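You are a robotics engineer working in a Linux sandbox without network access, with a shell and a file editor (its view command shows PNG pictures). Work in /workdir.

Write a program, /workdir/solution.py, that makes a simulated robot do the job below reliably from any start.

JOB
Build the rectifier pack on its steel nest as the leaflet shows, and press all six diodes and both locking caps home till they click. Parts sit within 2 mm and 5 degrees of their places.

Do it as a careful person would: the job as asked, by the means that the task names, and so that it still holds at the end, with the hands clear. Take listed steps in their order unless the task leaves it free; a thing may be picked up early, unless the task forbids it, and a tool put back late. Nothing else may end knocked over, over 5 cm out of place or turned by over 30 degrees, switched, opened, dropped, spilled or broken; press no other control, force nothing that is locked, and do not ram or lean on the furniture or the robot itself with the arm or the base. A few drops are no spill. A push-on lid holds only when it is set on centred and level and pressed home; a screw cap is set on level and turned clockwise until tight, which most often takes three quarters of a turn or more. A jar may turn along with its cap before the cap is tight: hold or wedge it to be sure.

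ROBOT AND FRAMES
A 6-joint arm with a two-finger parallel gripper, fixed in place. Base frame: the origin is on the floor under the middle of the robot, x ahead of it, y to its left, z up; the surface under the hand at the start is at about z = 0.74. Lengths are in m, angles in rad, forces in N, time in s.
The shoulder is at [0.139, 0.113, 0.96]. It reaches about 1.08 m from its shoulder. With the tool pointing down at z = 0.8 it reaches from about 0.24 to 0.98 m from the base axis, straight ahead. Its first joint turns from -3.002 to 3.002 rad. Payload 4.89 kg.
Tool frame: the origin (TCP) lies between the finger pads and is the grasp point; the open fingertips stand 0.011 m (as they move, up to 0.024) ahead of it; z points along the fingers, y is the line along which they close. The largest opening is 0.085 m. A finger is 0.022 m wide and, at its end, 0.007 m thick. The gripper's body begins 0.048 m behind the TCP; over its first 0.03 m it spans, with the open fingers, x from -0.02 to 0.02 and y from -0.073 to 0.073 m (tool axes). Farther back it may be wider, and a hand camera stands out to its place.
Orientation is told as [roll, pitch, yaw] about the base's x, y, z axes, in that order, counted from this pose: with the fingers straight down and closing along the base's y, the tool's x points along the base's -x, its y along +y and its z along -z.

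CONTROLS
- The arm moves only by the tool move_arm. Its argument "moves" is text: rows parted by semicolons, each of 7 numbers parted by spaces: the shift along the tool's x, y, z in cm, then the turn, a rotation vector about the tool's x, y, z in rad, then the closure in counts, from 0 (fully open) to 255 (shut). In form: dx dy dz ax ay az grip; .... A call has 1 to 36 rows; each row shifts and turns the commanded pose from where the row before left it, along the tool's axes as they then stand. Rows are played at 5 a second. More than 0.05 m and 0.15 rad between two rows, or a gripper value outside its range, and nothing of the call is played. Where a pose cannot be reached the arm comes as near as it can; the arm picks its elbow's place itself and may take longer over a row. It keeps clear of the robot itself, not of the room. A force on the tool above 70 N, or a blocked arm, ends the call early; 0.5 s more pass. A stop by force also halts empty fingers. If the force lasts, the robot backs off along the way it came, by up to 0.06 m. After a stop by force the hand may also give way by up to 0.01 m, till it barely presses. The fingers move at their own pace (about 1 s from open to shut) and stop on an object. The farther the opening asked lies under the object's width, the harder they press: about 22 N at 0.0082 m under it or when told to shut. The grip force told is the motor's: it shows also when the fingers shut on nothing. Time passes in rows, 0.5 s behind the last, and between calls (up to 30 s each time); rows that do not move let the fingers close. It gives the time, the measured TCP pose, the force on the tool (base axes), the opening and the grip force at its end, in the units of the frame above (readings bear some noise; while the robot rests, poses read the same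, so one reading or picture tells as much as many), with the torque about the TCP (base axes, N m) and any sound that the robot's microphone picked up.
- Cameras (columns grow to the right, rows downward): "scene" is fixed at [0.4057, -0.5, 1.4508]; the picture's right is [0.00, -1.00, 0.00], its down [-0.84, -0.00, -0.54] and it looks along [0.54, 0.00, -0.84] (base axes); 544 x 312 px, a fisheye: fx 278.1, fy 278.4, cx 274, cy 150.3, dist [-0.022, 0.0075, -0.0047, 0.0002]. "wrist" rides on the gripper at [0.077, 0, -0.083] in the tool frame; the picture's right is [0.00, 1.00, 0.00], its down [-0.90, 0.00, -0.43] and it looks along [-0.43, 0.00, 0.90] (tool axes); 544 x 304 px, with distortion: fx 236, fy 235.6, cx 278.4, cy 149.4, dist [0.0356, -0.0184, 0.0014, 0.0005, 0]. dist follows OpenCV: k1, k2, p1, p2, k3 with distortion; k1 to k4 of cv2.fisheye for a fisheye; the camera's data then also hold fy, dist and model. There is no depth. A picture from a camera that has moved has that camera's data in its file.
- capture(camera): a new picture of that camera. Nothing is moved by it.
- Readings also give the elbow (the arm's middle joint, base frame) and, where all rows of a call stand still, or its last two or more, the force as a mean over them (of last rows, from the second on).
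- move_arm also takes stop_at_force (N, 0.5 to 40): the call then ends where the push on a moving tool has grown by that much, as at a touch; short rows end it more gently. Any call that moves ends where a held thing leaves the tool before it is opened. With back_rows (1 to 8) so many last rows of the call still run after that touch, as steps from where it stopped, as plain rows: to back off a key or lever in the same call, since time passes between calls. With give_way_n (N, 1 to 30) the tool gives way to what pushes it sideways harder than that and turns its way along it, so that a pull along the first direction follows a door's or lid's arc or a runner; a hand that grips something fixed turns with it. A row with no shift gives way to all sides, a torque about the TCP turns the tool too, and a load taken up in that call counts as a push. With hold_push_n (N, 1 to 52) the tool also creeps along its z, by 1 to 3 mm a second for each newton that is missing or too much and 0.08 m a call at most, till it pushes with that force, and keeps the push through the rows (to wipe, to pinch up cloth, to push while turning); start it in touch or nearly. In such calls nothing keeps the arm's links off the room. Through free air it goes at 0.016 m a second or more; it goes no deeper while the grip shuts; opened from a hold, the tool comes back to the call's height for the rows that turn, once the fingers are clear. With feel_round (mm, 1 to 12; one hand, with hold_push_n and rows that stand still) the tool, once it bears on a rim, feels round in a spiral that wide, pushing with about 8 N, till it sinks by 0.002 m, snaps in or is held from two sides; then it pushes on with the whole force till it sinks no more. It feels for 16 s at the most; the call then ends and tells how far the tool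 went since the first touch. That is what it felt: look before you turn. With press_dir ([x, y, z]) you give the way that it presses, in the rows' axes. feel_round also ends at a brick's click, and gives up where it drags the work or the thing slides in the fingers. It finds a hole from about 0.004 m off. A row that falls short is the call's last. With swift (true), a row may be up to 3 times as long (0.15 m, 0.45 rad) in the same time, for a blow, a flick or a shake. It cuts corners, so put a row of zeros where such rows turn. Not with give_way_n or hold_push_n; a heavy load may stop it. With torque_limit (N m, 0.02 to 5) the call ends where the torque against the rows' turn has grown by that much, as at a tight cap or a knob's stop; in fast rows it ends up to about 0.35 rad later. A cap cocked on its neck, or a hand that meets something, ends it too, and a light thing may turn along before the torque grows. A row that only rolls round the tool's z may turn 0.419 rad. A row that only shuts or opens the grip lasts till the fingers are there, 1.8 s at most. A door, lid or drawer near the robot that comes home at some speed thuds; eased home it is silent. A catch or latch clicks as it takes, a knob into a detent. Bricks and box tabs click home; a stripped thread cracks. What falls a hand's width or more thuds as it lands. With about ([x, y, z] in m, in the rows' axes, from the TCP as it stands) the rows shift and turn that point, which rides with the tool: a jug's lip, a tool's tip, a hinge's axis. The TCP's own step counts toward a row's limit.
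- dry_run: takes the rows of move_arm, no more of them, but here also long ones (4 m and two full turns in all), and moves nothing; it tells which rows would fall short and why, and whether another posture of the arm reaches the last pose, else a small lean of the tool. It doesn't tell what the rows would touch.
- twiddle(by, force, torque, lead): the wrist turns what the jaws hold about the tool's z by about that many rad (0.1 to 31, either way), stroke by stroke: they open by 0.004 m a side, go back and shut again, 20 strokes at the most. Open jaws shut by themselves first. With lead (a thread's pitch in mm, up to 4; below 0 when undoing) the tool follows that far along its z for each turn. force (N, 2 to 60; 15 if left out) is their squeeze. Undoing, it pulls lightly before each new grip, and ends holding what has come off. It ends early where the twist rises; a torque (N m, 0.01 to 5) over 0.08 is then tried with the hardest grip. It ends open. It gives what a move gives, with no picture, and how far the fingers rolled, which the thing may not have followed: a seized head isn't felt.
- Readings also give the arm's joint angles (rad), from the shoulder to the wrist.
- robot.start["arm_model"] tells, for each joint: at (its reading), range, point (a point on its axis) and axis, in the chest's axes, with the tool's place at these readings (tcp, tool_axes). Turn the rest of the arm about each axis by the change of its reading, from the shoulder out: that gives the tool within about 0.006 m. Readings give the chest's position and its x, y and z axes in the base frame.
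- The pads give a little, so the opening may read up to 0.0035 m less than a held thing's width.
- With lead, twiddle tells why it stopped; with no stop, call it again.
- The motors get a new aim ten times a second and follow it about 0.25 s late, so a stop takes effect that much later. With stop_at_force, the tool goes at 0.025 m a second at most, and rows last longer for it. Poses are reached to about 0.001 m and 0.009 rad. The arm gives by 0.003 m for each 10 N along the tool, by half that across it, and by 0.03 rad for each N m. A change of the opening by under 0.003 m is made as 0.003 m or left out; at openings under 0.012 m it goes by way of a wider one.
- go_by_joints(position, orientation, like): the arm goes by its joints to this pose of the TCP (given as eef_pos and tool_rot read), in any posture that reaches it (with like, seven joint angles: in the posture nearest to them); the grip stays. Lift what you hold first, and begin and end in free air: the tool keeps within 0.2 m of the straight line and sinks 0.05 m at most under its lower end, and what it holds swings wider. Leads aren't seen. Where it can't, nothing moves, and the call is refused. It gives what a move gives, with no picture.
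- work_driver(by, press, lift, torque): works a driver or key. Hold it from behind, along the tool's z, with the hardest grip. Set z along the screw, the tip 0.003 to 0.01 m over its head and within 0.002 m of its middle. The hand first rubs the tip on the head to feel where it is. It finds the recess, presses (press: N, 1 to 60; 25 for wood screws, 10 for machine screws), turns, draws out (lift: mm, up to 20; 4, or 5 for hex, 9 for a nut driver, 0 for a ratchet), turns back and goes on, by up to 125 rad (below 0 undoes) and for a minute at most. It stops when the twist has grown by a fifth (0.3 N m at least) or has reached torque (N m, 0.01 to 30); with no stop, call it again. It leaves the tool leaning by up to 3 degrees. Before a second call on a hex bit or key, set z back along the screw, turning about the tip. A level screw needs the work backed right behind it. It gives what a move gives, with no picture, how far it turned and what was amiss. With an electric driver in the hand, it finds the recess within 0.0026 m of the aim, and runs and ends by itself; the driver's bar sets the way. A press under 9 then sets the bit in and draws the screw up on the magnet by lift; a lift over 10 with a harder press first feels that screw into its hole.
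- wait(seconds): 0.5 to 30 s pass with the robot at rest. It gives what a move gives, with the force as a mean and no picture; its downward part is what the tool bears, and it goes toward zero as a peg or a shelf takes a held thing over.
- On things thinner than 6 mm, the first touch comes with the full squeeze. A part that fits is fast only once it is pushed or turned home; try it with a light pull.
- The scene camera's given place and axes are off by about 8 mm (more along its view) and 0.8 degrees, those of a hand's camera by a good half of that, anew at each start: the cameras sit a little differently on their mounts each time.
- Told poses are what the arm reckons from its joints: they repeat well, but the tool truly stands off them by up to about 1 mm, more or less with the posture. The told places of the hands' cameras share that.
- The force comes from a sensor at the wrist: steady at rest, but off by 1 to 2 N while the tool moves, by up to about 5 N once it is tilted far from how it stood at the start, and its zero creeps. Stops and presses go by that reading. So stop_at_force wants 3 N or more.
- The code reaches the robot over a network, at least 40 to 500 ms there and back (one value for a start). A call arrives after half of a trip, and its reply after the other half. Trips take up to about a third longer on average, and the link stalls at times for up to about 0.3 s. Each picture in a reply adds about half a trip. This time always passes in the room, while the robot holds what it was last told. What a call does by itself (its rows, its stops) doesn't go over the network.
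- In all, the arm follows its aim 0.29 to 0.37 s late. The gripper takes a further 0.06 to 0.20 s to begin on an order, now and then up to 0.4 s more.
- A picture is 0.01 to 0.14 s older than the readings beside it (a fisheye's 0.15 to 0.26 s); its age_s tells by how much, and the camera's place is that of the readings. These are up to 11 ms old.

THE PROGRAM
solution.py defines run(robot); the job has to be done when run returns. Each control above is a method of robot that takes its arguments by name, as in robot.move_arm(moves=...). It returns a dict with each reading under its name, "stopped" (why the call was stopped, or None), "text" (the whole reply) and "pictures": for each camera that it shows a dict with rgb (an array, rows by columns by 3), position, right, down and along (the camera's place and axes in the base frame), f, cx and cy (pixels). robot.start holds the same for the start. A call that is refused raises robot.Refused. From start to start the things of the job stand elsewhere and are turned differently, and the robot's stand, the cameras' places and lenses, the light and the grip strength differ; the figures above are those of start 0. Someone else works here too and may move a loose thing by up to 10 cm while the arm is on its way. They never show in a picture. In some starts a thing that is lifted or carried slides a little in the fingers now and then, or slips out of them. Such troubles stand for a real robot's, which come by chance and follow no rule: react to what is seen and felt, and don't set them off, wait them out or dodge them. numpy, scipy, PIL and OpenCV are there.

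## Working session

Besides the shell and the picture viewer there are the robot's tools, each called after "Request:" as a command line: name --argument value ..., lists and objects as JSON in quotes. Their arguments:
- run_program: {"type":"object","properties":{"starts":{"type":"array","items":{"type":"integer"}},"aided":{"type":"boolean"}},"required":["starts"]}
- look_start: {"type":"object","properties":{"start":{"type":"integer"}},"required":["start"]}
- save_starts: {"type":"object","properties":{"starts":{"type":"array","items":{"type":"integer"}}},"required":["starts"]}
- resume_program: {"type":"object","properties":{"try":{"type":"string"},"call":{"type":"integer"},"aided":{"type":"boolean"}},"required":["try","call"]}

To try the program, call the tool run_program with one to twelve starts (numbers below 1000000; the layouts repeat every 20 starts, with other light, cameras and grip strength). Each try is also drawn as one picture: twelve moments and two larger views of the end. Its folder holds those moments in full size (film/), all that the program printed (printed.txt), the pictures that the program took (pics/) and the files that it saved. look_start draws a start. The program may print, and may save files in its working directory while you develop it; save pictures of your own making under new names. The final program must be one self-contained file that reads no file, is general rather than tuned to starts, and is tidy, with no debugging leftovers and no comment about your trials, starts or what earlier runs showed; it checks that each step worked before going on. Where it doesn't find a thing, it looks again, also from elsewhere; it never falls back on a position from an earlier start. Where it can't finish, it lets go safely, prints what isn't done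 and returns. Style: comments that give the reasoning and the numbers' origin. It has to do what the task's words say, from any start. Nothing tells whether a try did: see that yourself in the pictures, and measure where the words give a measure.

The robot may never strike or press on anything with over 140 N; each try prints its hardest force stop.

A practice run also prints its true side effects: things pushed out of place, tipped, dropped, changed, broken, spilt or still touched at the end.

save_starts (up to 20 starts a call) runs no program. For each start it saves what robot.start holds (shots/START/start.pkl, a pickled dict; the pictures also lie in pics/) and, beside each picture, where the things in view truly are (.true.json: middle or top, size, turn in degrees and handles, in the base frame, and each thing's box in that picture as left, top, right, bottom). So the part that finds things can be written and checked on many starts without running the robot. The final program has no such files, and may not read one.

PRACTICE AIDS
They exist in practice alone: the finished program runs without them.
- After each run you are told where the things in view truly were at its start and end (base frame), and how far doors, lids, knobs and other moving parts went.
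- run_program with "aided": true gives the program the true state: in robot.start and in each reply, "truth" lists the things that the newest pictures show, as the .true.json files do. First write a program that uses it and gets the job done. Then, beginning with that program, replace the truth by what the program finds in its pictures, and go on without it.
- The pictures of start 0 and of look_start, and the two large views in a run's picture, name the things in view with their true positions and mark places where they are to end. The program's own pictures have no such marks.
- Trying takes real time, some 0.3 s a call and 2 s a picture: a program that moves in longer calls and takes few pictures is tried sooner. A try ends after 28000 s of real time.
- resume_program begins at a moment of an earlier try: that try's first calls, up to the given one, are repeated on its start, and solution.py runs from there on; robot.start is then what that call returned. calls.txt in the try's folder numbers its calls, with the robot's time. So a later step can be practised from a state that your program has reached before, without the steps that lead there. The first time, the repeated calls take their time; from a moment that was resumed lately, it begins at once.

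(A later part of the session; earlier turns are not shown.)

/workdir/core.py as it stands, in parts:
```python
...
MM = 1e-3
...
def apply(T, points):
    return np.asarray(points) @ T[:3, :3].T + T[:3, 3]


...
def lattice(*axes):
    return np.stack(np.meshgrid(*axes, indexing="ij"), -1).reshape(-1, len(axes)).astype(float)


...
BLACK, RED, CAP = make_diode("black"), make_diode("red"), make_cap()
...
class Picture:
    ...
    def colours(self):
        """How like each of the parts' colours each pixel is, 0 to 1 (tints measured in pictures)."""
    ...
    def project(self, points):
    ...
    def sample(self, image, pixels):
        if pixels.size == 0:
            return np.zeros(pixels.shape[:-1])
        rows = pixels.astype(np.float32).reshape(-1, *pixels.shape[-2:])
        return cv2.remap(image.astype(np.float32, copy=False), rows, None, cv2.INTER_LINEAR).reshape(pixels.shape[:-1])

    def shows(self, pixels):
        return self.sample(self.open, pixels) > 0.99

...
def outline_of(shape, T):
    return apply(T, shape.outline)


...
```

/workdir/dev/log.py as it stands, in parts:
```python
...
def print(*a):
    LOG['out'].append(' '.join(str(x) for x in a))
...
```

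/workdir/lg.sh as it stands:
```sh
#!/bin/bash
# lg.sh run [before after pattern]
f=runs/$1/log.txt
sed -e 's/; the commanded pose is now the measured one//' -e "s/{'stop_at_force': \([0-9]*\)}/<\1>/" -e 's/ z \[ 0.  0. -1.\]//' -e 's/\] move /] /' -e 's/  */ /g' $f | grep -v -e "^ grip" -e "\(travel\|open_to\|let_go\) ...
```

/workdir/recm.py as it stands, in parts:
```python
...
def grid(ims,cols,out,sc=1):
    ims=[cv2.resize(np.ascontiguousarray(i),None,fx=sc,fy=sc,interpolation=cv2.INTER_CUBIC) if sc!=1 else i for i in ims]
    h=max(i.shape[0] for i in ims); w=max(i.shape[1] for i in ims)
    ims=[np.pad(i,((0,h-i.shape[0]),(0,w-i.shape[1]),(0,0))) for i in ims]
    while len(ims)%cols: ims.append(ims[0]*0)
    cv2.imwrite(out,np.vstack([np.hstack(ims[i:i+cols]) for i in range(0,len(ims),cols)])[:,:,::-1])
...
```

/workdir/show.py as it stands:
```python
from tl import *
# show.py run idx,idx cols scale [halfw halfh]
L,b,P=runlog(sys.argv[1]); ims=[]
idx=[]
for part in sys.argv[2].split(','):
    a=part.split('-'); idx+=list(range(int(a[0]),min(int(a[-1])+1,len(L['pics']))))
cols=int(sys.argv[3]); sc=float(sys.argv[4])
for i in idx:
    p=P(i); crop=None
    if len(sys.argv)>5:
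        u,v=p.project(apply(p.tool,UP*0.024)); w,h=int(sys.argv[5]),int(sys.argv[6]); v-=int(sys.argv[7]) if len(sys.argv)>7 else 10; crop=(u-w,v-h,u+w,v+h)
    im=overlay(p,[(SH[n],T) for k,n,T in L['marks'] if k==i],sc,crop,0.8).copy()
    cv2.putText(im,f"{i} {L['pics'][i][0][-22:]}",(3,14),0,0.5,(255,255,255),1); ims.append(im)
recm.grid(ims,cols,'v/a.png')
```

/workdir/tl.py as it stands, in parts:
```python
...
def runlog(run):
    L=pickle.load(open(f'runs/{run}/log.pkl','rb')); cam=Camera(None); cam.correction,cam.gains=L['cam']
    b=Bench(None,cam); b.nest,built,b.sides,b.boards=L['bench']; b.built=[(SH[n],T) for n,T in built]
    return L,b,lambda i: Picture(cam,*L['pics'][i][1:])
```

```bash
cd /workdir && ./lg.sh 021_start12 0 110 "DROP black diode at 15" | tail -100
```

```text
 free black diode 0.56 [124.4 -73.1 9.7] yaw 164.0 z [ 0.8 -0.44 -0.42]
 take black diode shift [52.6 -5.9 47.3] yaw -75.1 open 27.1 cost 2.10
[125] recover/retrieve/take/feel <5> tips [52.9 -5.5 28.4] gap 26.8 0N F [-0.5 -0.5 1.1] stopped in row 13: TOUCH 
Trying again: a finger came down on something beside the black diode
[130] pic 24 recover/look_at_pack
 sits 0.32
 sits 0.05
 sits 0.17
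[132] pic 25 recover/look_round
[134] pic 26 recover/look_round
 found black diode 0.63 [124.3 -72.6 6.3] yaw -34.3 z [ 0.83 -0.56 0. ]
 free black diode 0.78 [ 51.3 -11.3 24.5] yaw 53.9 z [0.26 0.79 0.55]
 free black diode 0.58 [123.7 -73.5 11.2] yaw 161.5 z [ 0.75 -0.34 -0.57]
 take black diode shift [52.8 -6.3 47.3] yaw 104.9 open 27.1 cost 2.10
[137] recover/retrieve/take/feel <5> tips [52.9 -5.8 28.6] gap 27.2 0N F [0. 0.3 1.9] stopped in row 13: TOUCH 
Trying again: a finger came down on something beside the black diode
[142] pic 27 recover/look_at_pack
 sits 0.32
 sits 0.04
 sits 0.18
[144] pic 28 recover/look_round
[146] pic 29 recover/look_round
 found black diode 0.67 [124.5 -71.7 6.3] yaw -41.2 z [ 0.75 -0.66 0. ]
 free black diode 0.78 [ 50.8 -11.2 25. ] yaw 89.9 z [0.26 0.79 0.55]
 free black diode 0.51 [123.6 -72.3 11.7] yaw 125.9 z [ 0.66 -0.62 -0.42]
 take black diode shift [ 53.3 -10. 47.8] yaw -75.1 open 27.1 cost 2.78
[149] recover/retrieve/take/feel <5> tips [53.6 -9.8 28.8] gap 27.2 0N F [-0.1 -0.3 0.9] stopped in row 13: TOUCH 
Trying again: a finger came down on something beside the black diode
[154] pic 30 recover/look_at_pack
 sits 0.34
 sits 0.05
 sits 0.17
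[156] pic 31 recover/look_round
[158] pic 32 recover/look_round
 found black diode 0.65 [125. -71.6 6.3] yaw -45.0 z [ 0.71 -0.71 0. ]
 free black diode 0.79 [ 51.5 -11.1 24.9] yaw 89.9 z [0.17 0.81 0.56]
 take black diode shift [53.4 -9.9 47.8] yaw 104.9 open 26.5 cost 2.61
[161] recover/retrieve/take/feel <5> tips [53.7 -9.8 29.4] gap 26.5 0N F [ 0.4 -1. 1.4] stopped in row 13: TOUCH 
Trying again: a finger came down on something beside the black diode
[166] pic 33 recover/look_at_pack
 sits 0.3
 sits 0.05
 sits 0.17
[168] pic 34 recover/look_round
[170] pic 35 recover/look_round
 found black diode 0.66 [124.9 -72.1 6.3] yaw -39.5 z [ 0.77 -0.64 0. ]
 free black diode 0.79 [ 50.9 -11.4 24.5] yaw 89.9 z [0.26 0.79 0.55]
 free black diode 0.55 [124.5 -73.2 11.6] yaw 127.3 z [ 0.58 -0.51 -0.63]
 take black diode shift [ 54.4 -14.1 47.3] yaw -75.1 open 27.1 cost 3.44
[173] recover/retrieve/take/feel <5> tips [ 54.3 -14. 28. ] gap 26.8 0N F [-0.3 -0.9 1.6] stopped in row 13: TOUCH 
Trying again: a finger came down on something beside the black diode
[178] pic 36 recover/look_at_pack
 sits 0.36
 sits 0.05
 sits 0.19
[180] pic 37 recover/look_round
[182] pic 38 recover/look_round
 found black diode 0.66 [125. -71.8 6.3] yaw -40.7 z [ 0.76 -0.65 0. ]
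 free black diode 0.78 [ 51.3 -11.2 25.4] yaw 89.9 z [0.17 0.81 0.56]
 take black diode shift [ 54.2 -13.9 46.1] yaw 104.9 open 26.5 cost 2.54
[185] recover/retrieve/take/feel <5> tips [ 53.7 -14.5 27.9] gap 26.8 0N F [ 0.5 -0.3 0.4] stopped in row 13: TOUCH 
Trying again: a finger came down on something beside the black diode
[189] pic 39 recover/look_at_pack
 sits 0.32
 sits 0.05
 sits 0.18
[191] pic 40 recover/look_round
[193] pic 41 recover/look_round
 found black diode 0.65 [125.3 -72. 6.3] yaw -43.9 z [ 0.72 -0.69 0. ]
 free black diode 0.79 [ 51.8 -11.4 24.4] yaw 89.9 z [0.17 0.81 0.56]
 take black diode shift [53.1 -6.3 47.3] yaw -105.1 open 17.8 cost 1.25
[196] recover/retrieve/take/feel <5> tips [53.2 -6.2 27. ] gap 17.6 0N F [ 1. -1.1 0.3] stopped in row 13: TOUCH 
[198] recover/retrieve/take tips [53. -6.2 61.6] gap 12.1 30N F [ 0.9 -0.4 -0.4] 
[200] ver/retrieve/lay_aside/set_down/feel <8> tips [-99.5 -19.8 21.3] gap 12.1 30N F [ 0.6 -0.9 0.1] 
[201] ver/retrieve/lay_aside/set_down/feel <3> tips [-99.3 -19.8 6.7] gap 12.1 30N F [ 0.8 -0.4 0.9] stopped in row 19: TOUCH 
[206] pic 42 approach
 found black diode 0.67 [-96.9 -21.1 6.3] yaw 74.9 z [0.26 0.97 0. ]
 take black diode tip [-93.9 -10. 25.6] yaw 74.9 open 23.5 cost 0.00
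[208] take/feel <5> tips [-93.9 -10.3 2. ] gap 22.9 0N F [ 0.9 -1.5 0. ] 
[210] take tips [-94.1 -10.2 62.1] gap 12.4 28N F [ 1.2 -1.1 -0.8] 
[212] pic 43 stand_up
 held black diode moved [-0.35 0.13 0.16] [-0. -1. -0.] agree 0.41 like 0.66
[214] stand_up/set_down/feel <8> tips [-97.8 63.6 19.1] gap 12.4 28N F [-1.6 1.3 0.3] 
[215] stand_up/set_down/feel <3> tips [-97.8 63.7 10.7] gap 12.4 28N F [-2.9 0.9 0.2] 
[220] pic 44 approach
 found black diode 0.79 [-101.1 73.4 0. ] yaw -0.1 z [0. 0. 1.]
 take black diode put [-101.1 73.4 32.6] yaw 89.9 open 22.1 cost 0.00
[222] take/feel <5> tips [-101.5 73.5 9.2] gap 22.0 0N F [ 0.5 -0.9 -0.1] 
[224] pic 45 take
 held black diode moved [0.43 0.02 0. ] [ 0. -0. -0.] agree 0.44 like 0.60
[225] take tips [-101.5 73.7 61.8] gap 11.2 31N F [0.9 0. 0.1] 
[227] pic 46 put/sight
 held black diode moved [ 0.2 -0.17 0. ] [-0. -0. -0.] agree 0.38 like 0.74
 pack 0.18 [0.45 0.3 0. 0. 0. 3.91]
[228] put tips [51.9 -0.3 47.1] gap 11.2 31N F [ 0.6 -0.7 0.2] 
[229] put/feel <8> tips [52.7 -0.4 34.5] gap 11.2 31N F [ 1. -0.7 0.1] stopped in row 7: TOUCH 
 left 8.07 [ 0.37 -0.26 8.07 -0. 0. -2.05]
[231] pic 47 put/sight
 held black diode moved [ 0.07 -0.05 0. ] [ 0. -0. -0.] agree 0.42 like 0.76
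 pack 0.2 [-0.24 0.05 0. 0. 0. 1.16]
```

```bash
cd /workdir && python3 show.py 021_start12 21,22,24,27,30,33,36,39,40 3 1
```

```text
(no output)
```

View /workdir/v/a.png

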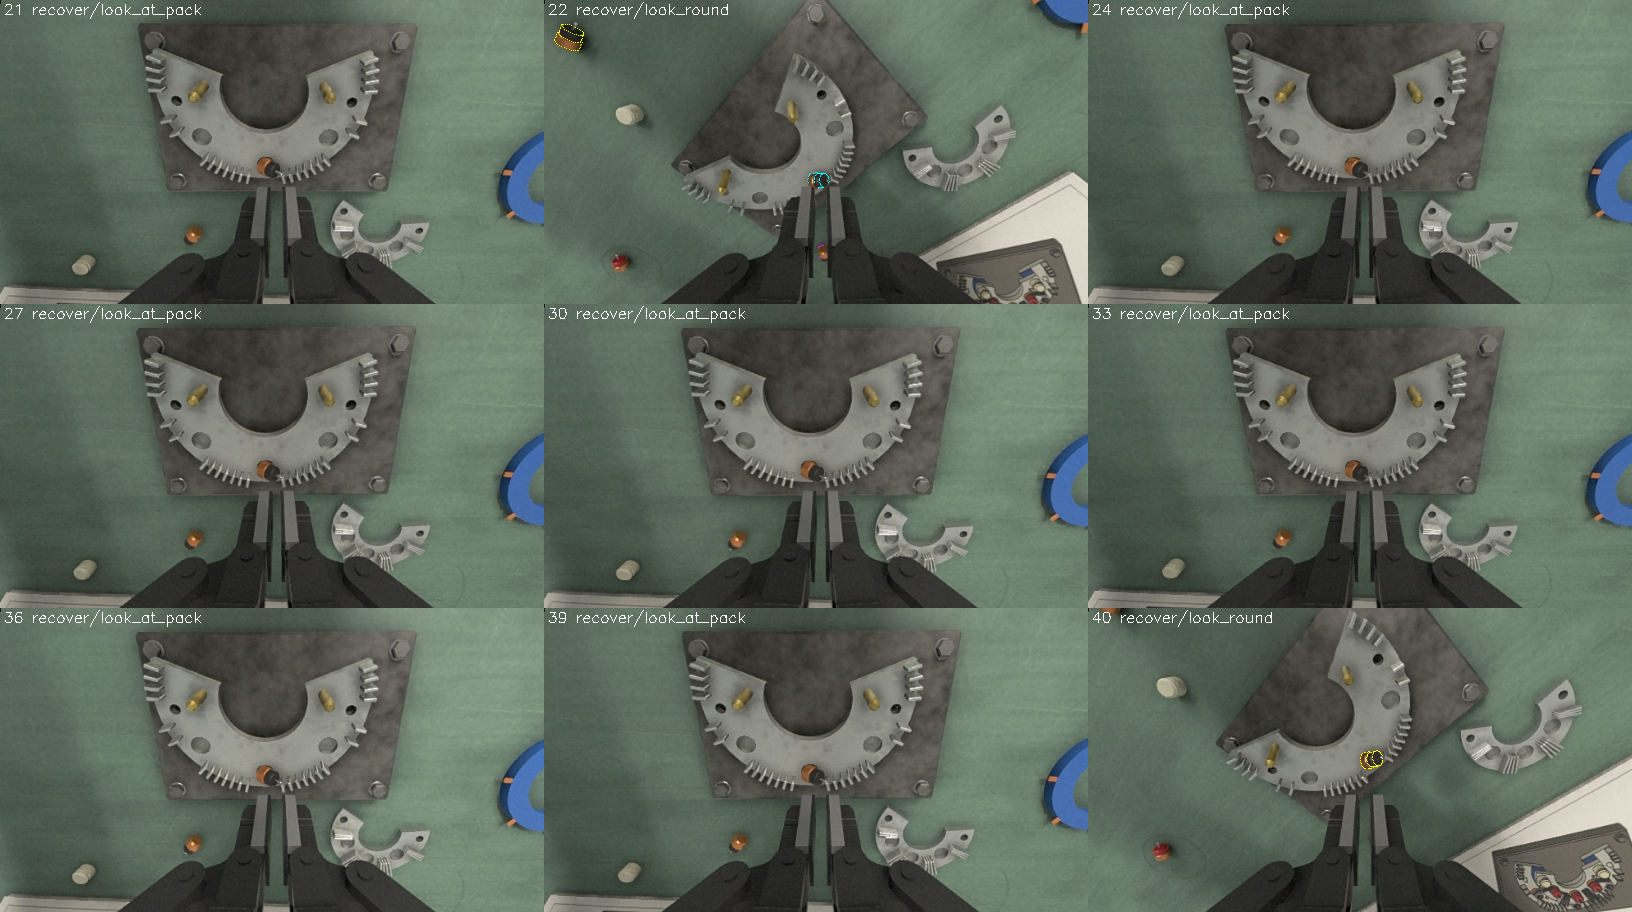

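```bash
cd /workdir && python3 show.py 021_start12 9,13,14,15,16,17 3 1; sed -n '/pic 16 /,/pic 18 /p' runs/021_start12/log.txt | cut -c1-220
```

```text
[78] pic 16 recover/look_round
   found black diode 0.77 [-140.7  -57.9    6.3] yaw 94.2 z [-0.07  1.    0.  ]
   found black diode 0.61 [124.9 -72.1   6.3] yaw -38.7 z [ 0.78 -0.62  0.  ]
   free black diode 0.36 [-134.4   25.     5.4] yaw 172.1 z [-0.98 -0.04  0.17]
   free black diode 0.82 [ 7.7 52.2 28.6] yaw 146.4 z [ 0.87 -0.47 -0.17]
   take black diode shift [13.3 48.9 46.5] yaw -165.1 z [ 0.  0. -1.] open 28.5 cost 1.92
[79] move recover/retrieve/take/open_to  tips [-3.4 34.  84.5] gap 28.8 0N F [ 0.7  0.1 -0.4]  
[80] move recover/retrieve/take/travel/travel  tips [13.5 49.  52.9] gap 28.8 0N F [-0.3 -1.  -0.2]  
[81] move recover/retrieve/take/feel {'stop_at_force': 5} tips [13.4 48.8 23.1] gap 28.8 0N F [ 0.  -1.4 -0.5]  
[82] move recover/retrieve/take/open_to  tips [12.7 51.9 23.2] gap 20.3 30N F [-1.5  5.   0.9]  
[83] move recover/retrieve/take  tips [13.2 48.6 62.1] gap 15.7 26N F [ 0.4 -0.8 -0.9]  
[84] move eve/lay_aside/set_down/travel/travel  tips [-90.7   2.6  32. ] gap 15.7 26N F [-0.2 -0.9 -0.1]  
[85] move ver/retrieve/lay_aside/set_down/feel {'stop_at_force': 8} tips [-90.2   2.6  16. ] gap 15.7 27N F [ 0.2 -1.1 -0.3]  
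[86] move ver/retrieve/lay_aside/set_down/feel {'stop_at_force': 3} tips [-90.9   3.1   0.8] gap 15.7 26N F [-0.5 -0.8  0.7]  
[87] move ve/lay_aside/set_down/let_go/open_to  tips [-91.    3.2   1.5] gap 29.2 0N F [-0.1 -0.5  0.6]  
[88] move r/retrieve/lay_aside/set_down/let_go  tips [-90.6   3.   61.6] gap 29.2 0N F [ 0.4 -0.3 -0.4]  
[89] move approach/travel/travel  tips [-86.5  -1.9  61. ] gap 29.2 0N F [0.1 0.2 0. ]  
[90] move approach/open_to  tips [-86.6  -1.9  60.6] gap 23.2 0N F [ 0.   0.1 -0.4]  
[91] pic 17 approach
   found black diode 0.72 [-141.7  -58.     6.3] yaw 93.7 z [-0.06  1.    0.  ]
   found black diode 0.72 [-102.4    2.2    6.3] yaw -15.4 z [ 0.96 -0.27  0.  ]
   take black diode tip [-91.3  -0.8  25.6] yaw -15.4 z [ 0.  0. -1.] open 23.5 cost 0.00
[92] move take/travel/travel  tips [-90.9  -0.   31. ] gap 23.2 0N F [-0.8 -1.6  0.5]  
[93] move take/feel {'stop_at_force': 5} tips [-90.7   0.1   0.8] gap 23.2 0N F [ 0.9 -0.8  0.1]  
[94] move take/open_to  tips [-90.6   0.1   0.5] gap 12.1 31N F [ 0.8 -1.   0.1]  
[95] move take  tips [-90.9  -0.4  61.7] gap 12.1 31N F [ 0.1 -0.7  0.1]  
[96] move stand_up/travel/travel  tips [-87.4  92.7  40.1] gap 12.1 31N F [-3.4  0.6  0.5]  
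[97] pic 18 stand_up
```

View /workdir/v/a.png

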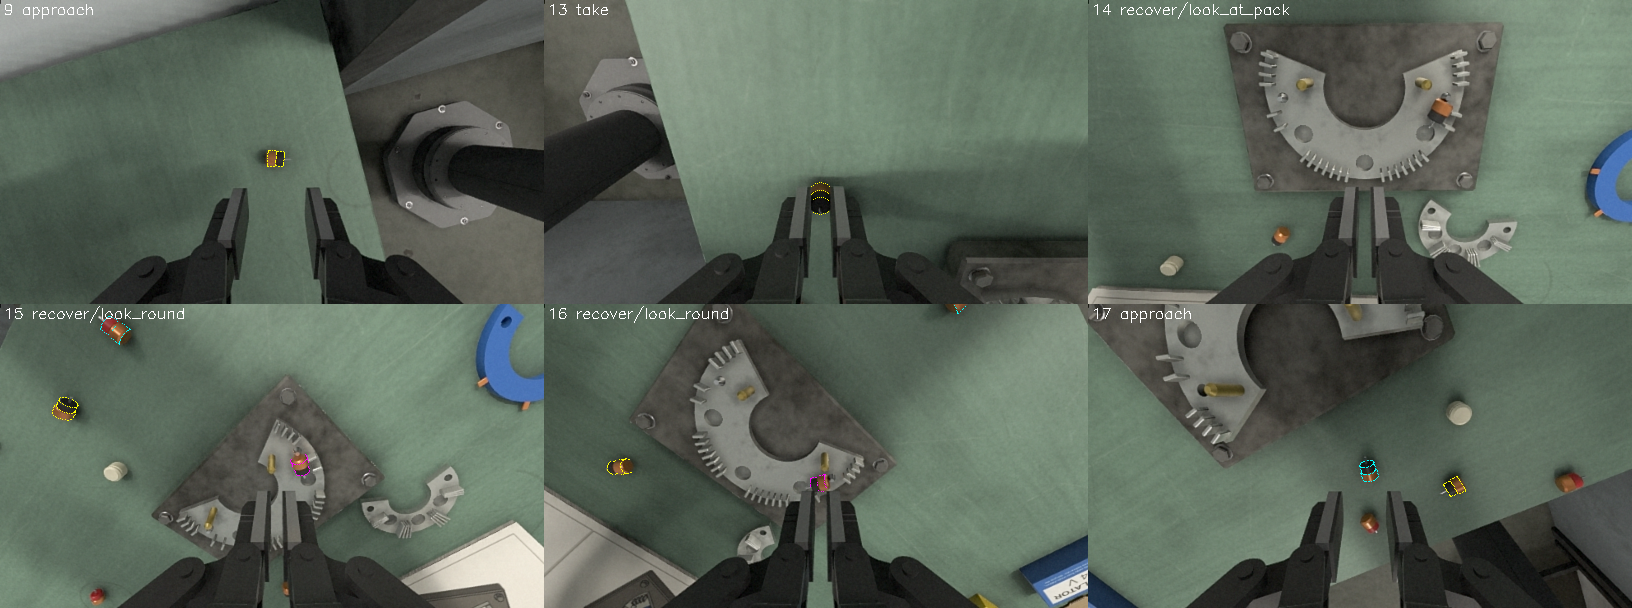

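```bash
cd /workdir && ./lg.sh 021_start9 0 50 "DROP locking" | tail -75; cat runs/021_start9/printed.txt | tail -5 | cut -c1-600
```

```text
 DROP locking cap at 25
Trying again: dropped on purpose
[503] pic 91 recover/look_at_pack
 sits 0.25
 sits 0.25
[505] pic 92 recover/look_round
[507] pic 93 recover/look_round
 found locking cap 0.99 [ -91.2 -233.1 0. ] yaw -0.3 z [0. 0. 1.]
 free locking cap 1.02 [ 15.5 -56.5 29.4] yaw 127.0 z [-0.69 0.4 0.6 ]
 free locking cap 0.18 [-34.7 -6.7 43. ] yaw -90.4 z [-0.06 -0.83 0.56]
 free locking cap 0.33 [-33.6 32.7 9.1] yaw 89.6 z [-0.01 -0.93 0.37]
 free locking cap 0.28 [-29.4 9.3 39.4] yaw 150.3 z [-1. -0.05 -0.01]
 free locking cap 0.24 [-32.3 -57.9 5.8] yaw -149.4 z [-0.16 -0.34 0.93]
 free locking cap 0.30 [ 48.8 -11.8 52.9] yaw 125.8 z [ 0.52 -0.64 -0.56]
 free locking cap 0.31 [ 59.4 -51.2 21.5] yaw -163.5 z [0.8 0.02 0.59]
 free locking cap 0.18 [-33.4 -12.9 18.3] yaw -30.3 z [ 0.16 -0.12 0.98]
 free locking cap 0.19 [ -6.5 -73.2 27. ] yaw 170.6 z [-0.99 0.11 0.13]
 free locking cap 0.15 [ 48.5 -79.7 20. ] yaw -162.4 z [-0.77 -0.13 0.62]
 free locking cap 0.28 [ 63.8 -49.2 24. ] yaw -126.6 z [-0.37 -0.76 0.53]
 free locking cap 0.18 [-34.3 31.2 48.4] yaw 89.8 z [0.08 0.45 0.89]
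 free locking cap 0.16 [-3.8 37.7 31.9] yaw -18.6 z [ 0.86 -0.12 0.5 ]
 take locking cap shift [ 11.6 -51.8 54.2] yaw -90.0 z [-0. -0.34 -0.94] open 28.0 cost 5.69
[510] recover/retrieve/take/feel <5> tips [ 12.1 -60. 32.3] gap 28.1 0N F [-0.6 -1. 0.9] 
[512] recover/retrieve/take tips [ 11.6 -59.9 61.9] gap 5.9 0N F [-0.3 -0.6 0.2] stopped in row 3: the held thing left the tool 
Trying again: stopped in row 3: the held thing left the tool
[517] pic 94 recover/look_at_pack
 sits 0.25
 sits 0.25
[519] pic 95 recover/look_round
[521] pic 96 recover/look_round
 found locking cap 0.98 [ -90.9 -232.7 0. ] yaw -0.4 z [0. 0. 1.]
 free locking cap 0.24 [-38.5 -4.2 10.1] yaw -161.6 z [0.89 0.21 0.41]
 free locking cap 1.03 [ 15.2 -56.3 28.7] yaw 127.1 z [-0.61 0.47 0.64]
 free locking cap 0.22 [ 59.4 -65.6 21.4] yaw 163.2 z [ 0.82 -0.02 0.56]
 free locking cap 0.23 [-10.3 -73.8 26.1] yaw -21.9 z [-0.95 0.12 0.3 ]
 free locking cap 0.17 [-25.5 -68.2 22.6] yaw -150.1 z [-0.37 -0.19 0.91]
 free locking cap 0.18 [ 51.8 -75.9 22.4] yaw -54.3 z [-0.44 0.72 0.54]
 free locking cap 0.23 [-34.8 32.3 35.5] yaw -90.1 z [-0.05 -0.29 0.96]
 free locking cap 0.17 [-35.4 -13.3 37.2] yaw -0.0 z [-0. 0.15 0.99]
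 free locking cap 0.18 [ -1.9 -32.4 37. ] yaw 116.6 z [ 0.45 -0.88 0.14]
 free locking cap 0.42 [-0.4 42.1 37.7] yaw -91.0 z [-0.02 -0.99 -0.14]
 take locking cap shift [ 11.7 -51.2 53.8] yaw -90.0 z [-0. -0.34 -0.94] open 28.2 cost 5.47
[524] recover/retrieve/take/feel <5> tips [ 12.4 -57.6 35.5] gap 28.1 0N F [-0.3 -1.4 0.9] stopped in row 12: TOUCH 
[525] recover/retrieve/take/open_to tips [ 12.8 -57.3 37.7] gap 6.3 0N F [ 0.1 -1.2 1.3] stopped in row 1: the held thing left the tool 
Trying again: the fingers missed the locking cap
[530] pic 97 recover/look_at_pack
 sits 0.25
 sits 0.25
[532] pic 98 recover/look_round
[534] pic 99 recover/look_round
 found locking cap 0.98 [ -91.1 -233.1 0. ] yaw -0.4 z [0. 0. 1.]
real s 2515 cpu 1167 pics 136 left 2 ['the fingers missed the black diode', 'row 5: the held thing left the tool', "the red diode doesn't sit in its place", 'row 3: the held thing left the tool', 'the fingers missed the locking cap', 'the locking cap had to be drawn out of a corner', 'the locking cap had to be drawn out of a corner', 'the locking cap had to be drawn out of a corner', 'the locking cap had to be drawn out of a corner', 'the locking cap had to be drawn out of a corner', 'the locking cap had to be drawn out of a corner', 'the locking cap had to be drawn out of a corner', 'the lock
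```

```bash
cd /workdir && ./lg.sh 021_start16 0 24 "DROP locking" | tail -60; cat runs/021_start16/printed.txt | tail -5 | cut -c1-600
```

```text
 DROP locking cap at 0
Trying again: dropped on purpose
[421] pic 76 recover/look_at_pack
 sits 1.02
[423] recover/finish/press/feel <4> tips [ -5.4 -35.3 50.3] gap 6.0 0N F [ 0.3 -0.7 0.8] 
[424] recover/finish/press/feel <26> tips [ -5.1 -35.3 48.4] gap 6.0 0N F [-0.2 0.2 2.7] stopped in row 19: TOUCH ['heard: snap']
 press 0.38
[429] pic 77 approach
 found locking cap 1.10 [ -30.3 -264.9 0. ] yaw 0.1 z [0. 0. 1.]
 take locking cap put [ -30.3 -264.9 30.3] yaw -180.0 open 25.0 cost 0.00
[431] take/feel <5> tips [ -29.6 -265. 6. ] gap 24.8 0N F [-0.1 -0.3 0.6] 
[433] pic 78 take
 held locking cap moved [-0.49 -0.04 0. ] [-0. 0. 0.] agree 0.87 like 1.00
[434] take tips [ -30. -264.8 61.8] gap 13.9 18N F [-0.1 0.4 -0.1] 
 DROP locking cap at 35
Trying again: dropped on purpose
[442] pic 79 recover/look_at_pack
 sits 0.25
[444] pic 80 recover/look_round
[446] pic 81 recover/look_round
 free locking cap 0.20 [-36.6 -43.7 38.2] yaw -90.3 z [-0.08 0.84 0.54]
 free locking cap 0.23 [-39.7 33.1 57.3] yaw -88.4 z [-0.07 -0.86 0.51]
 free locking cap 0.14 [ 81.8 -25.4 6. ] yaw 150.0 z [-0.53 0.28 0.8 ]
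[448] pic 82 approach/seek
[450] pic 83 approach/seek
[452] pic 84 approach/seek
[454] pic 85 approach/seek
[456] pic 86 approach/seek
[458] pic 87 approach/seek
[460] pic 88 approach/seek
[462] pic 89 approach/seek
[464] pic 90 approach/seek
[466] pic 91 approach/seek/look_round
[468] pic 92 approach/seek/look_round
 free locking cap 0.19 [-33.4 -17.2 14.2] yaw -89.6 z [-0.09 -0.5 0.86]
 free locking cap 0.19 [-36.6 -43.4 39.9] yaw 90.2 z [0.06 0.85 0.52]
 free locking cap 0.40 [-38.5 29.3 63.7] yaw 98.8 z [ 0.02 -1. -0.01]
[470] pic 93 approach/seek/look_round
[472] pic 94 approach/seek/look_round
real s 1241 cpu 285 pics 139 left 1 ['no loose locking cap is to be seen'] ['Stopping: no loose locking cap is to be seen. Not fitted: locking cap.']
```

```bash
cd /workdir && python3 show.py 021_start16 79-90 3 1; cp v/a.png v/b.png; python3 show.py 021_start9 91,92,93,98,99,134 3 1;  sed -n '/pic 99 /,/pic 100 /p' runs/021_start9/log.txt | grep -v "free lock.* 0\.[0-4]" | cut -c1-220
```

```text
[534] pic 99 recover/look_round
   found locking cap 0.98 [ -91.1 -233.1    0. ] yaw -0.4 z [0. 0. 1.]
[535] move recover/retrieve/draw_out/open_to  tips [  9.4 -61.1  84.4] gap 0.0 30N F [-0.5  0.1 -0.7]  
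[536] move over/retrieve/draw_out/travel/travel  tips [ 18.2 -52.5  60.6] gap 0.0 30N F [-0.2 -0.4 -0.3]  
[537] move recover/retrieve/draw_out/feel {'stop_at_force': 3} tips [ 18.6 -52.5  35.5] gap 0.0 30N F [-0.2  0.2  0.7] stopped in row 28: TOUCH 
[538] move recover/retrieve/draw_out/feel {'stop_at_force': 8} tips [ 18.8 -52.7  35.2] gap 0.0 31N F [-0.6  0.2  4.1]  
[539] move recover/retrieve/draw_out/feel {'stop_at_force': 12} tips [ 26.4 -81.3  34. ] gap 0.0 31N F [-0.3  0.2 -0.1]  
[540] move ver/retrieve/draw_out/let_go/open_to  tips [ 26.4 -81.4  33.9] gap 7.9 0N F [-0.3 -0.2 -0.2]  
[541] move recover/retrieve/draw_out/let_go  tips [ 26.4 -81.5  61.5] gap 7.9 0N F [-0.5 -0.5 -0.3]  
Trying again: the locking cap had to be drawn out of a corner
[542] move recover/look_at_pack/open_to  tips [ 26.4 -81.5  61.4] gap 4.0 0N F [-0.8 -0.5 -0.2]  
[543] move recover/look_at_pack/travel/travel  tips [53.5 -0.6 70.6] gap 4.0 0N F [-0.4  0.5 -0.1]  
[544] pic 100 recover/look_at_pack
```

View /workdir/v/b.png

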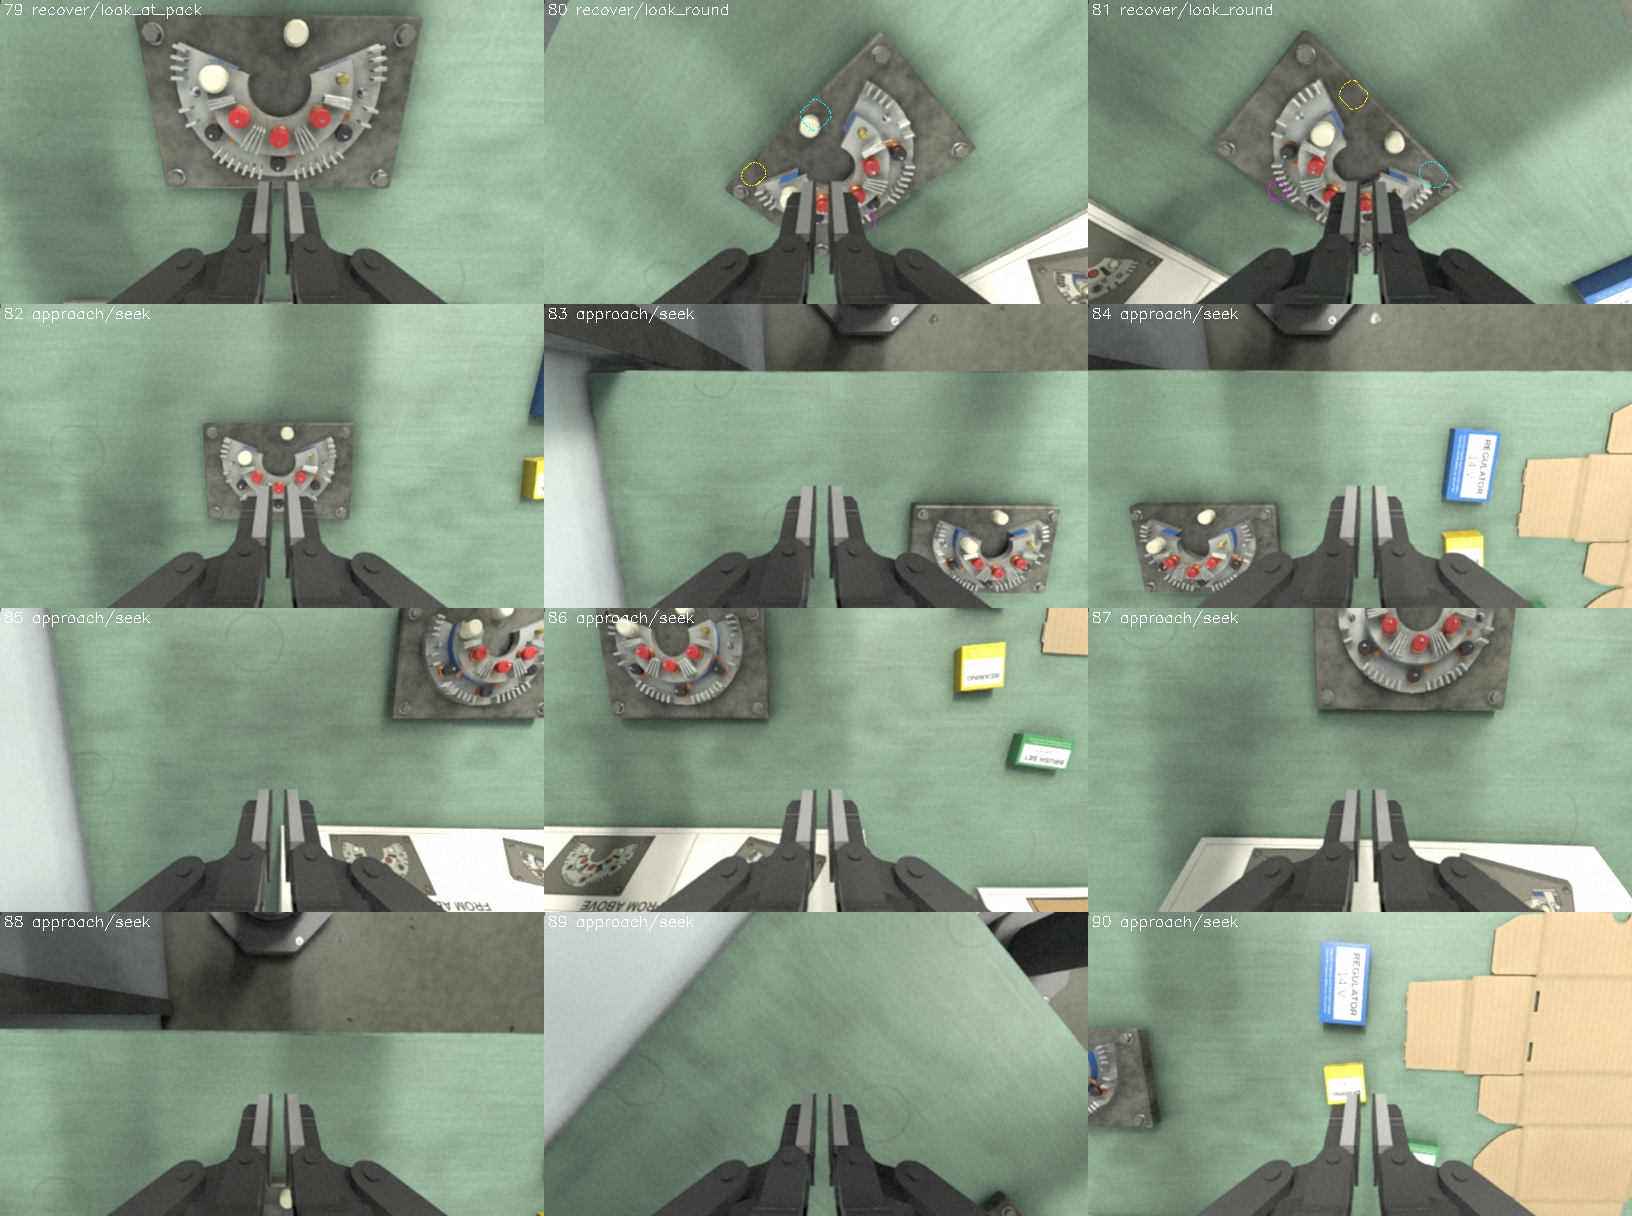

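View /workdir/v/a.png

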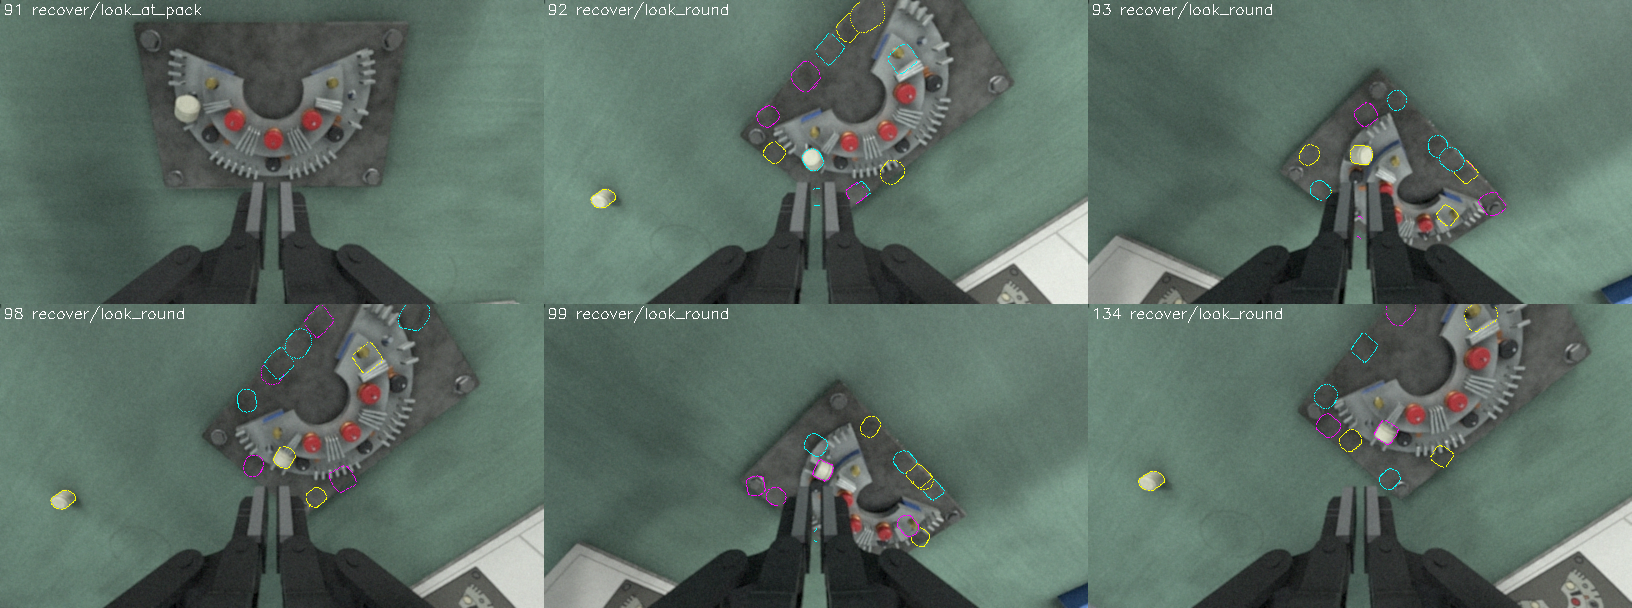

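```bash
cd /workdir && cat tl.py; cat t_ba.py | head -30; cat > t_m.py <<'E'
from tl import *
from t_ba import built_at
ims=[]
for run,i in (('021_start16',80),('021_start16',81),('021_start9',92),('021_start9',93)):
    L,b,P=runlog(run); p=P(i)
    m=p.colours['cream']
    ims+= [p.data['rgb'].copy(), np.dstack([(m*255).astype(np.uint8)]*3)]
recm.grid(ims,2,'v/a.png')
E
```

```text
from core import *
import pickle,recm,sys,time,glob
np.set_printoptions(suppress=True,precision=2,linewidth=200)
def load(run,verbose=False):
    rec=pickle.load(open(f'{run}/rec.pkl','rb')); cam=Camera(None)
    for t,d,g in rec:
        if g>0.08:
            cam.learn(Picture(cam,d,g))
            if verbose: print('   ',offset(cam.correction,np.eye(4))*1000)
    return cam,[(t,Picture(cam,d,g)) for t,d,g in rec]
def overlay(p,items,sc=2,crop=None,gamma=1.0,others=()):
    im=cv2.resize(np.clip(255*(p.data['rgb']/255.)**gamma,0,255).astype(np.uint8),None,fx=sc,fy=sc,interpolation=cv2.INTER_CUBIC)
    for k,(sh,T) in enumerate(items):
        _,px,_=p.edge_points(sh,T,[o for o in list(items)+list(others) if o[1] is not T])
        for u,v in (px+0.5)*sc-0.5: cv2.circle(im,(int(round(u)),int(round(v))),0 if sc<5 else 1,[(255,255,0),(0,255,255),(255,0,255)][k%3],-1)
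    if crop is not None:
        x0,y0,x1,y1=[int(c*sc) for c in crop]; im=im[max(y0,0):y1,max(x0,0):x1]
    return im
def around(p,pt,r):
    u,v=p.project(pt); return (u-r,v-r,u+r,v+r)
import json
def truth(start):
    out=[]
    for c in ('wrist','scene'):
        for t in json.load(open(f'shots/{start}/pics/000_{c}.true.json'))['things']:
            if not any(t['name']==o['name'] and t['centre']==o['centre'] for o in out): out.append(t)
    return out
def surveys():
    for run,cam,rec in pickle.load(open('survey.pkl','rb')):
        yield run,int(run.split('start')[1]),cam,[(t,Picture(cam,d,g)) for t,d,g in rec]
def bench_of(cam,ps):
    b=Bench(None,cam); p=[p for t,p in ps if t=='over'][0]
    plan=PlanView(flat(UP*(BENCH_Z+NEST_TOP/2)),(-1.2,1.2),(-1.2,1.2),5*MM)
    g,seen=plan.draw(p,p.mat); votes=(plan.draw(p,p.colours['metal'])[0]-g)*seen
    score,T=search_outline(plan,votes,NEST,np.arange(0,180,5)*DEG)
    centre,yaw=apply(T,NEST.boxes[0,:3]*[1,1,0]),heading(T[:3,0]); yaw+=np.pi*(polar(1,yaw)@centre<0)
    N=flat([*centre[:2],BENCH_Z],yaw)@pose(-NEST.boxes[0,:3]*[1,1,0])
    b.nest=fit(NEST,N,[p for t,p in ps if t=='cal'],[0.01,0.01,0.002,0,0,0.05],(12,6,3,2))
    b.map_room([p for t,p in ps if t in('over','scan')]); b.score=score
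    return b
SH={s.name:s for s in (NEST,LARGE,FRAME,SMALL,BLACK,RED,CAP)}
def runlog(run):
    L=pickle.load(open(f'runs/{run}/log.pkl','rb')); cam=Camera(None); cam.correction,cam.gains=L['cam']
    b=Bench(None,cam); b.nest,built,b.sides,b.boards=L['bench']; b.built=[(SH[n],T) for n,T in built]
    return L,b,lambda i: Picture(cam,*L['pics'][i][1:])
from tl import *
def built_at(L,b):
    """for each picture the number of built solids and what is held"""
    out={}; n=1
    txt=L['out']; cur=None
    held={i:(SH[name],after) for i,name,before,after in L.get('held',[])}
    for line in txt:
        if '] pic ' in line:
            cur=int(line.split('] pic ')[1].split()[0]); out[cur]=(n,held.get(cur),line.split()[-1])
        if line.startswith('    sits') :
            v=float(line.split()[1])
            if n<len(b.built):
                sh=b.built[n][0]
                if v>(0.5 if sh.ring else 0.45): n+=1
    return out
def ba(cam,b,views,pads=None,prior=(3*MM,0.008),reaches=(4,3,2,1.5,1.5)):
    """views: (picture, n built, held). unknown: cam 6, each of plates 3+z"""
    plates=[k for k,(s,T) in enumerate(b.built) if not s.skin]
    N=6+4*len(plates)
    sol=[list(x) for x in b.solids]
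    x=np.zeros(N); c0=cam.correction.copy(); T0={k:sol[k][1] for k in plates}
    spread=np.r_[[prior[0]]*3,[prior[1]]*3,np.tile([2*MM,2*MM,0.3*MM,0.02],len(plates))]
    for reach in np.repeat(reaches,2):
        H=np.diag(1/spread**2); g=-x/spread**2
        for p,n,held in views:
            for j,k in enumerate(plates):
                if k>=n: continue
                others=[tuple(s) for s in sol[k+1:n]]+([(held[0],p.tool@held[1])] if held else [])
                pts,pull,miss,w=p.match(sol[k][0],sol[k][1],reach,others)
                J=np.zeros((len(pts),N)); R=p.eye[:3,:3]
```

```bash
cd /workdir && cat > t_m.py <<'E'
from tl import *
import os
def level_of(p):
    value=p.soft.max(2); mat=(p.mat&p.open).astype(np.float32); usual=np.median(value[mat>0])
    return value*(cv2.blur(mat,(61,61))+0.02)/(cv2.blur(value*mat,(61,61))+0.02*usual)
for run in sorted(os.listdir('runs')):
    if run[:3] not in ('019','020','021'): continue
    try: L,b,P=runlog(run)
    except Exception as e: continue
    caps=[]
    for k,n,T in L['marks']:
        if n=='locking cap' and 'look_round' not in L['pics'][k][0] and 'look_at' not in L['pics'][k][0]:
            p=P(k); lv=level_of(p); m=np.zeros(lv.shape,np.uint8)
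            cv2.fillConvexPoly(m,cv2.convexHull(np.round(p.project(outline_of(CAP,T))).astype(np.int32)),1)
            m=(m>0)&p.open&(p.colours['cream']>0.4)
            if m.sum()>10: caps.append(np.percentile(lv[m],[25,50,75]))
    st=[];al=[]
    for k,(w,d,g) in enumerate(L['pics']):
        if 'look_at_pack' in w and len(st)<6:
            p=P(k); lv=level_of(p)
            pts=apply(b.nest,lattice(np.arange(-34,-26)*MM,np.arange(-60,60)*MM,[16*MM])); px=p.project(pts)
            ok=p.shows(px)
            if ok.sum()>50:
                st.append([*np.percentile(p.sample(lv,px)[ok],[50,99]),(p.sample(p.colours['cream'],px)[ok]>0.4).mean()])
    if caps and st: print(run,'cap min',np.min(caps,0),'median',np.median(caps,0),'steel',np.max(st,0))
E
python3 t_m.py
```

```text
019_start12 cap min [0.95 1.07 1.25] median [1.52 1.87 1.99] steel [0.82 1.02 0.38]
019_start13 cap min [0.95 1.05 1.21] median [1.51 1.86 2.  ] steel [0.85 1.03 0.42]
019_start15 cap min [0.92 1.01 1.16] median [1.38 1.63 1.76] steel [0.81 1.01 0.63]
019_start16 cap min [1.03 1.18 1.29] median [1.53 1.87 1.95] steel [0.74 1.05 0.41]
019_start17 cap min [0.94 1.09 1.17] median [1.37 1.67 1.8 ] steel [0.74 1.04 0.55]
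019_start18 cap min [0.99 1.24 1.37] median [1.48 1.98 2.05] steel [0.77 0.99 0.53]
019_start19 cap min [0.9  1.   1.06] median [1.48 1.8  1.92] steel [0.89 1.09 0.29]
019_start20 cap min [0.84 0.98 1.06] median [1.51 1.82 1.95] steel [0.8  1.13 0.36]
019_start21 cap min [0.99 1.11 1.26] median [1.49 1.87 1.96] steel [0.85 1.05 0.13]
019_start22 cap min [0.95 1.09 1.24] median [1.45 1.76 1.85] steel [0.89 1.18 0.28]
019_start23 cap min [1.04 1.23 1.41] median [1.51 1.85 1.96] steel [0.78 0.99 0.3 ]
020_start0 cap min [0.96 1.12 1.22] median [1.54 1.86 2.  ] steel [0.78 1.06 0.21]
020_start1 cap min [1.07 1.21 1.33] median [1.42 1.69 1.82] steel [0.81 1.02 0.26]
020_start14 cap min [0.96 1.16 1.28] median [1.45 1.75 1.84] steel [0.72 1.03 0.6 ]
020_start19 cap min [0.89 1.   1.07] median [1.43 1.8  1.91] steel [0.89 1.1  0.41]
020_start24 cap min [1.02 1.21 1.34] median [1.5  1.81 1.94] steel [0.75 1.13 0.39]
020_start25 cap min [1.09 1.36 1.52] median [1.48 1.77 2.01] steel [0.74 1.04 0.49]
020_start26 cap min [0.99 1.1  1.16] median [1.52 1.82 1.91] steel [0.79 1.12 0.33]
020_start27 cap min [0.98 1.08 1.23] median [1.48 1.82 1.96] steel [0.91 1.11 0.4 ]
020_start28 cap min [1.06 1.12 1.13] median [1.15 1.19 1.2 ] steel [0.88 1.11 0.69]
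020_start29 cap min [1.18 1.46 1.66] median [1.44 1.86 1.96] steel [0.77 1.05 0.24]
020_start30 cap min [1.1  1.24 1.38] median [1.56 1.87 2.1 ] steel [0.8  1.01 0.45]
020_start31 cap min [0.95 1.03 1.15] median [1.4  1.74 1.85] steel [0.87 1.12 0.23]
021_start11 cap min [0.65 0.77 0.91] median [1.34 1.68 1.81] steel [0.82 1.02 0.29]
021_start13 cap min [0.69 0.79 0.83] median [1.35 1.59 1.8 ] steel [0.85 1.11 0.42]
021_start16 cap min [1.51 1.82 1.9 ] median [1.57 1.86 1.97] steel [0.75 1.06 0.45]
021_start17 cap min [0.68 0.77 0.82] median [1.34 1.67 1.81] steel [0.74 1.04 0.57]
021_start9 cap min [1.33 1.54 1.65] median [1.47 1.83 1.93] steel [0.77 1.05 0.46]
```

```bash
cd /workdir && for r in runs/020_* runs/021_*; do echo $r $(grep "^    pack" $r/log.txt | awk '{print $2}' | sort -n | head -4); done
```

```text
runs/020_start0 0.43 0.44 0.45 0.48
runs/020_start1 0.37 0.39 0.46 0.47
runs/020_start14 0.36 0.49 0.49 0.49
runs/020_start19 0.36 0.43 0.46 0.48
runs/020_start24 0.37 0.47 0.47 0.48
runs/020_start25 0.42 0.46 0.48 0.5
runs/020_start26 0.46 0.5 0.51 0.54
runs/020_start27 0.38 0.38 0.39 0.41
runs/020_start28 0.49 0.49 0.49 0.53
runs/020_start29 0.44 0.45 0.47 0.47
runs/020_start30 0.49 0.5 0.51 0.53
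runs/020_start31 0.41 0.44 0.45 0.49
runs/021_start11 0.4 0.41 0.44 0.47
runs/021_start12 0.18 0.18 0.19 0.19
runs/021_start13 0.43 0.45 0.46 0.48
runs/021_start16 0.35 0.44 0.44 0.45
runs/021_start17 0.46 0.48 0.48 0.51
runs/021_start9 0.36 0.41 0.44 0.44
```

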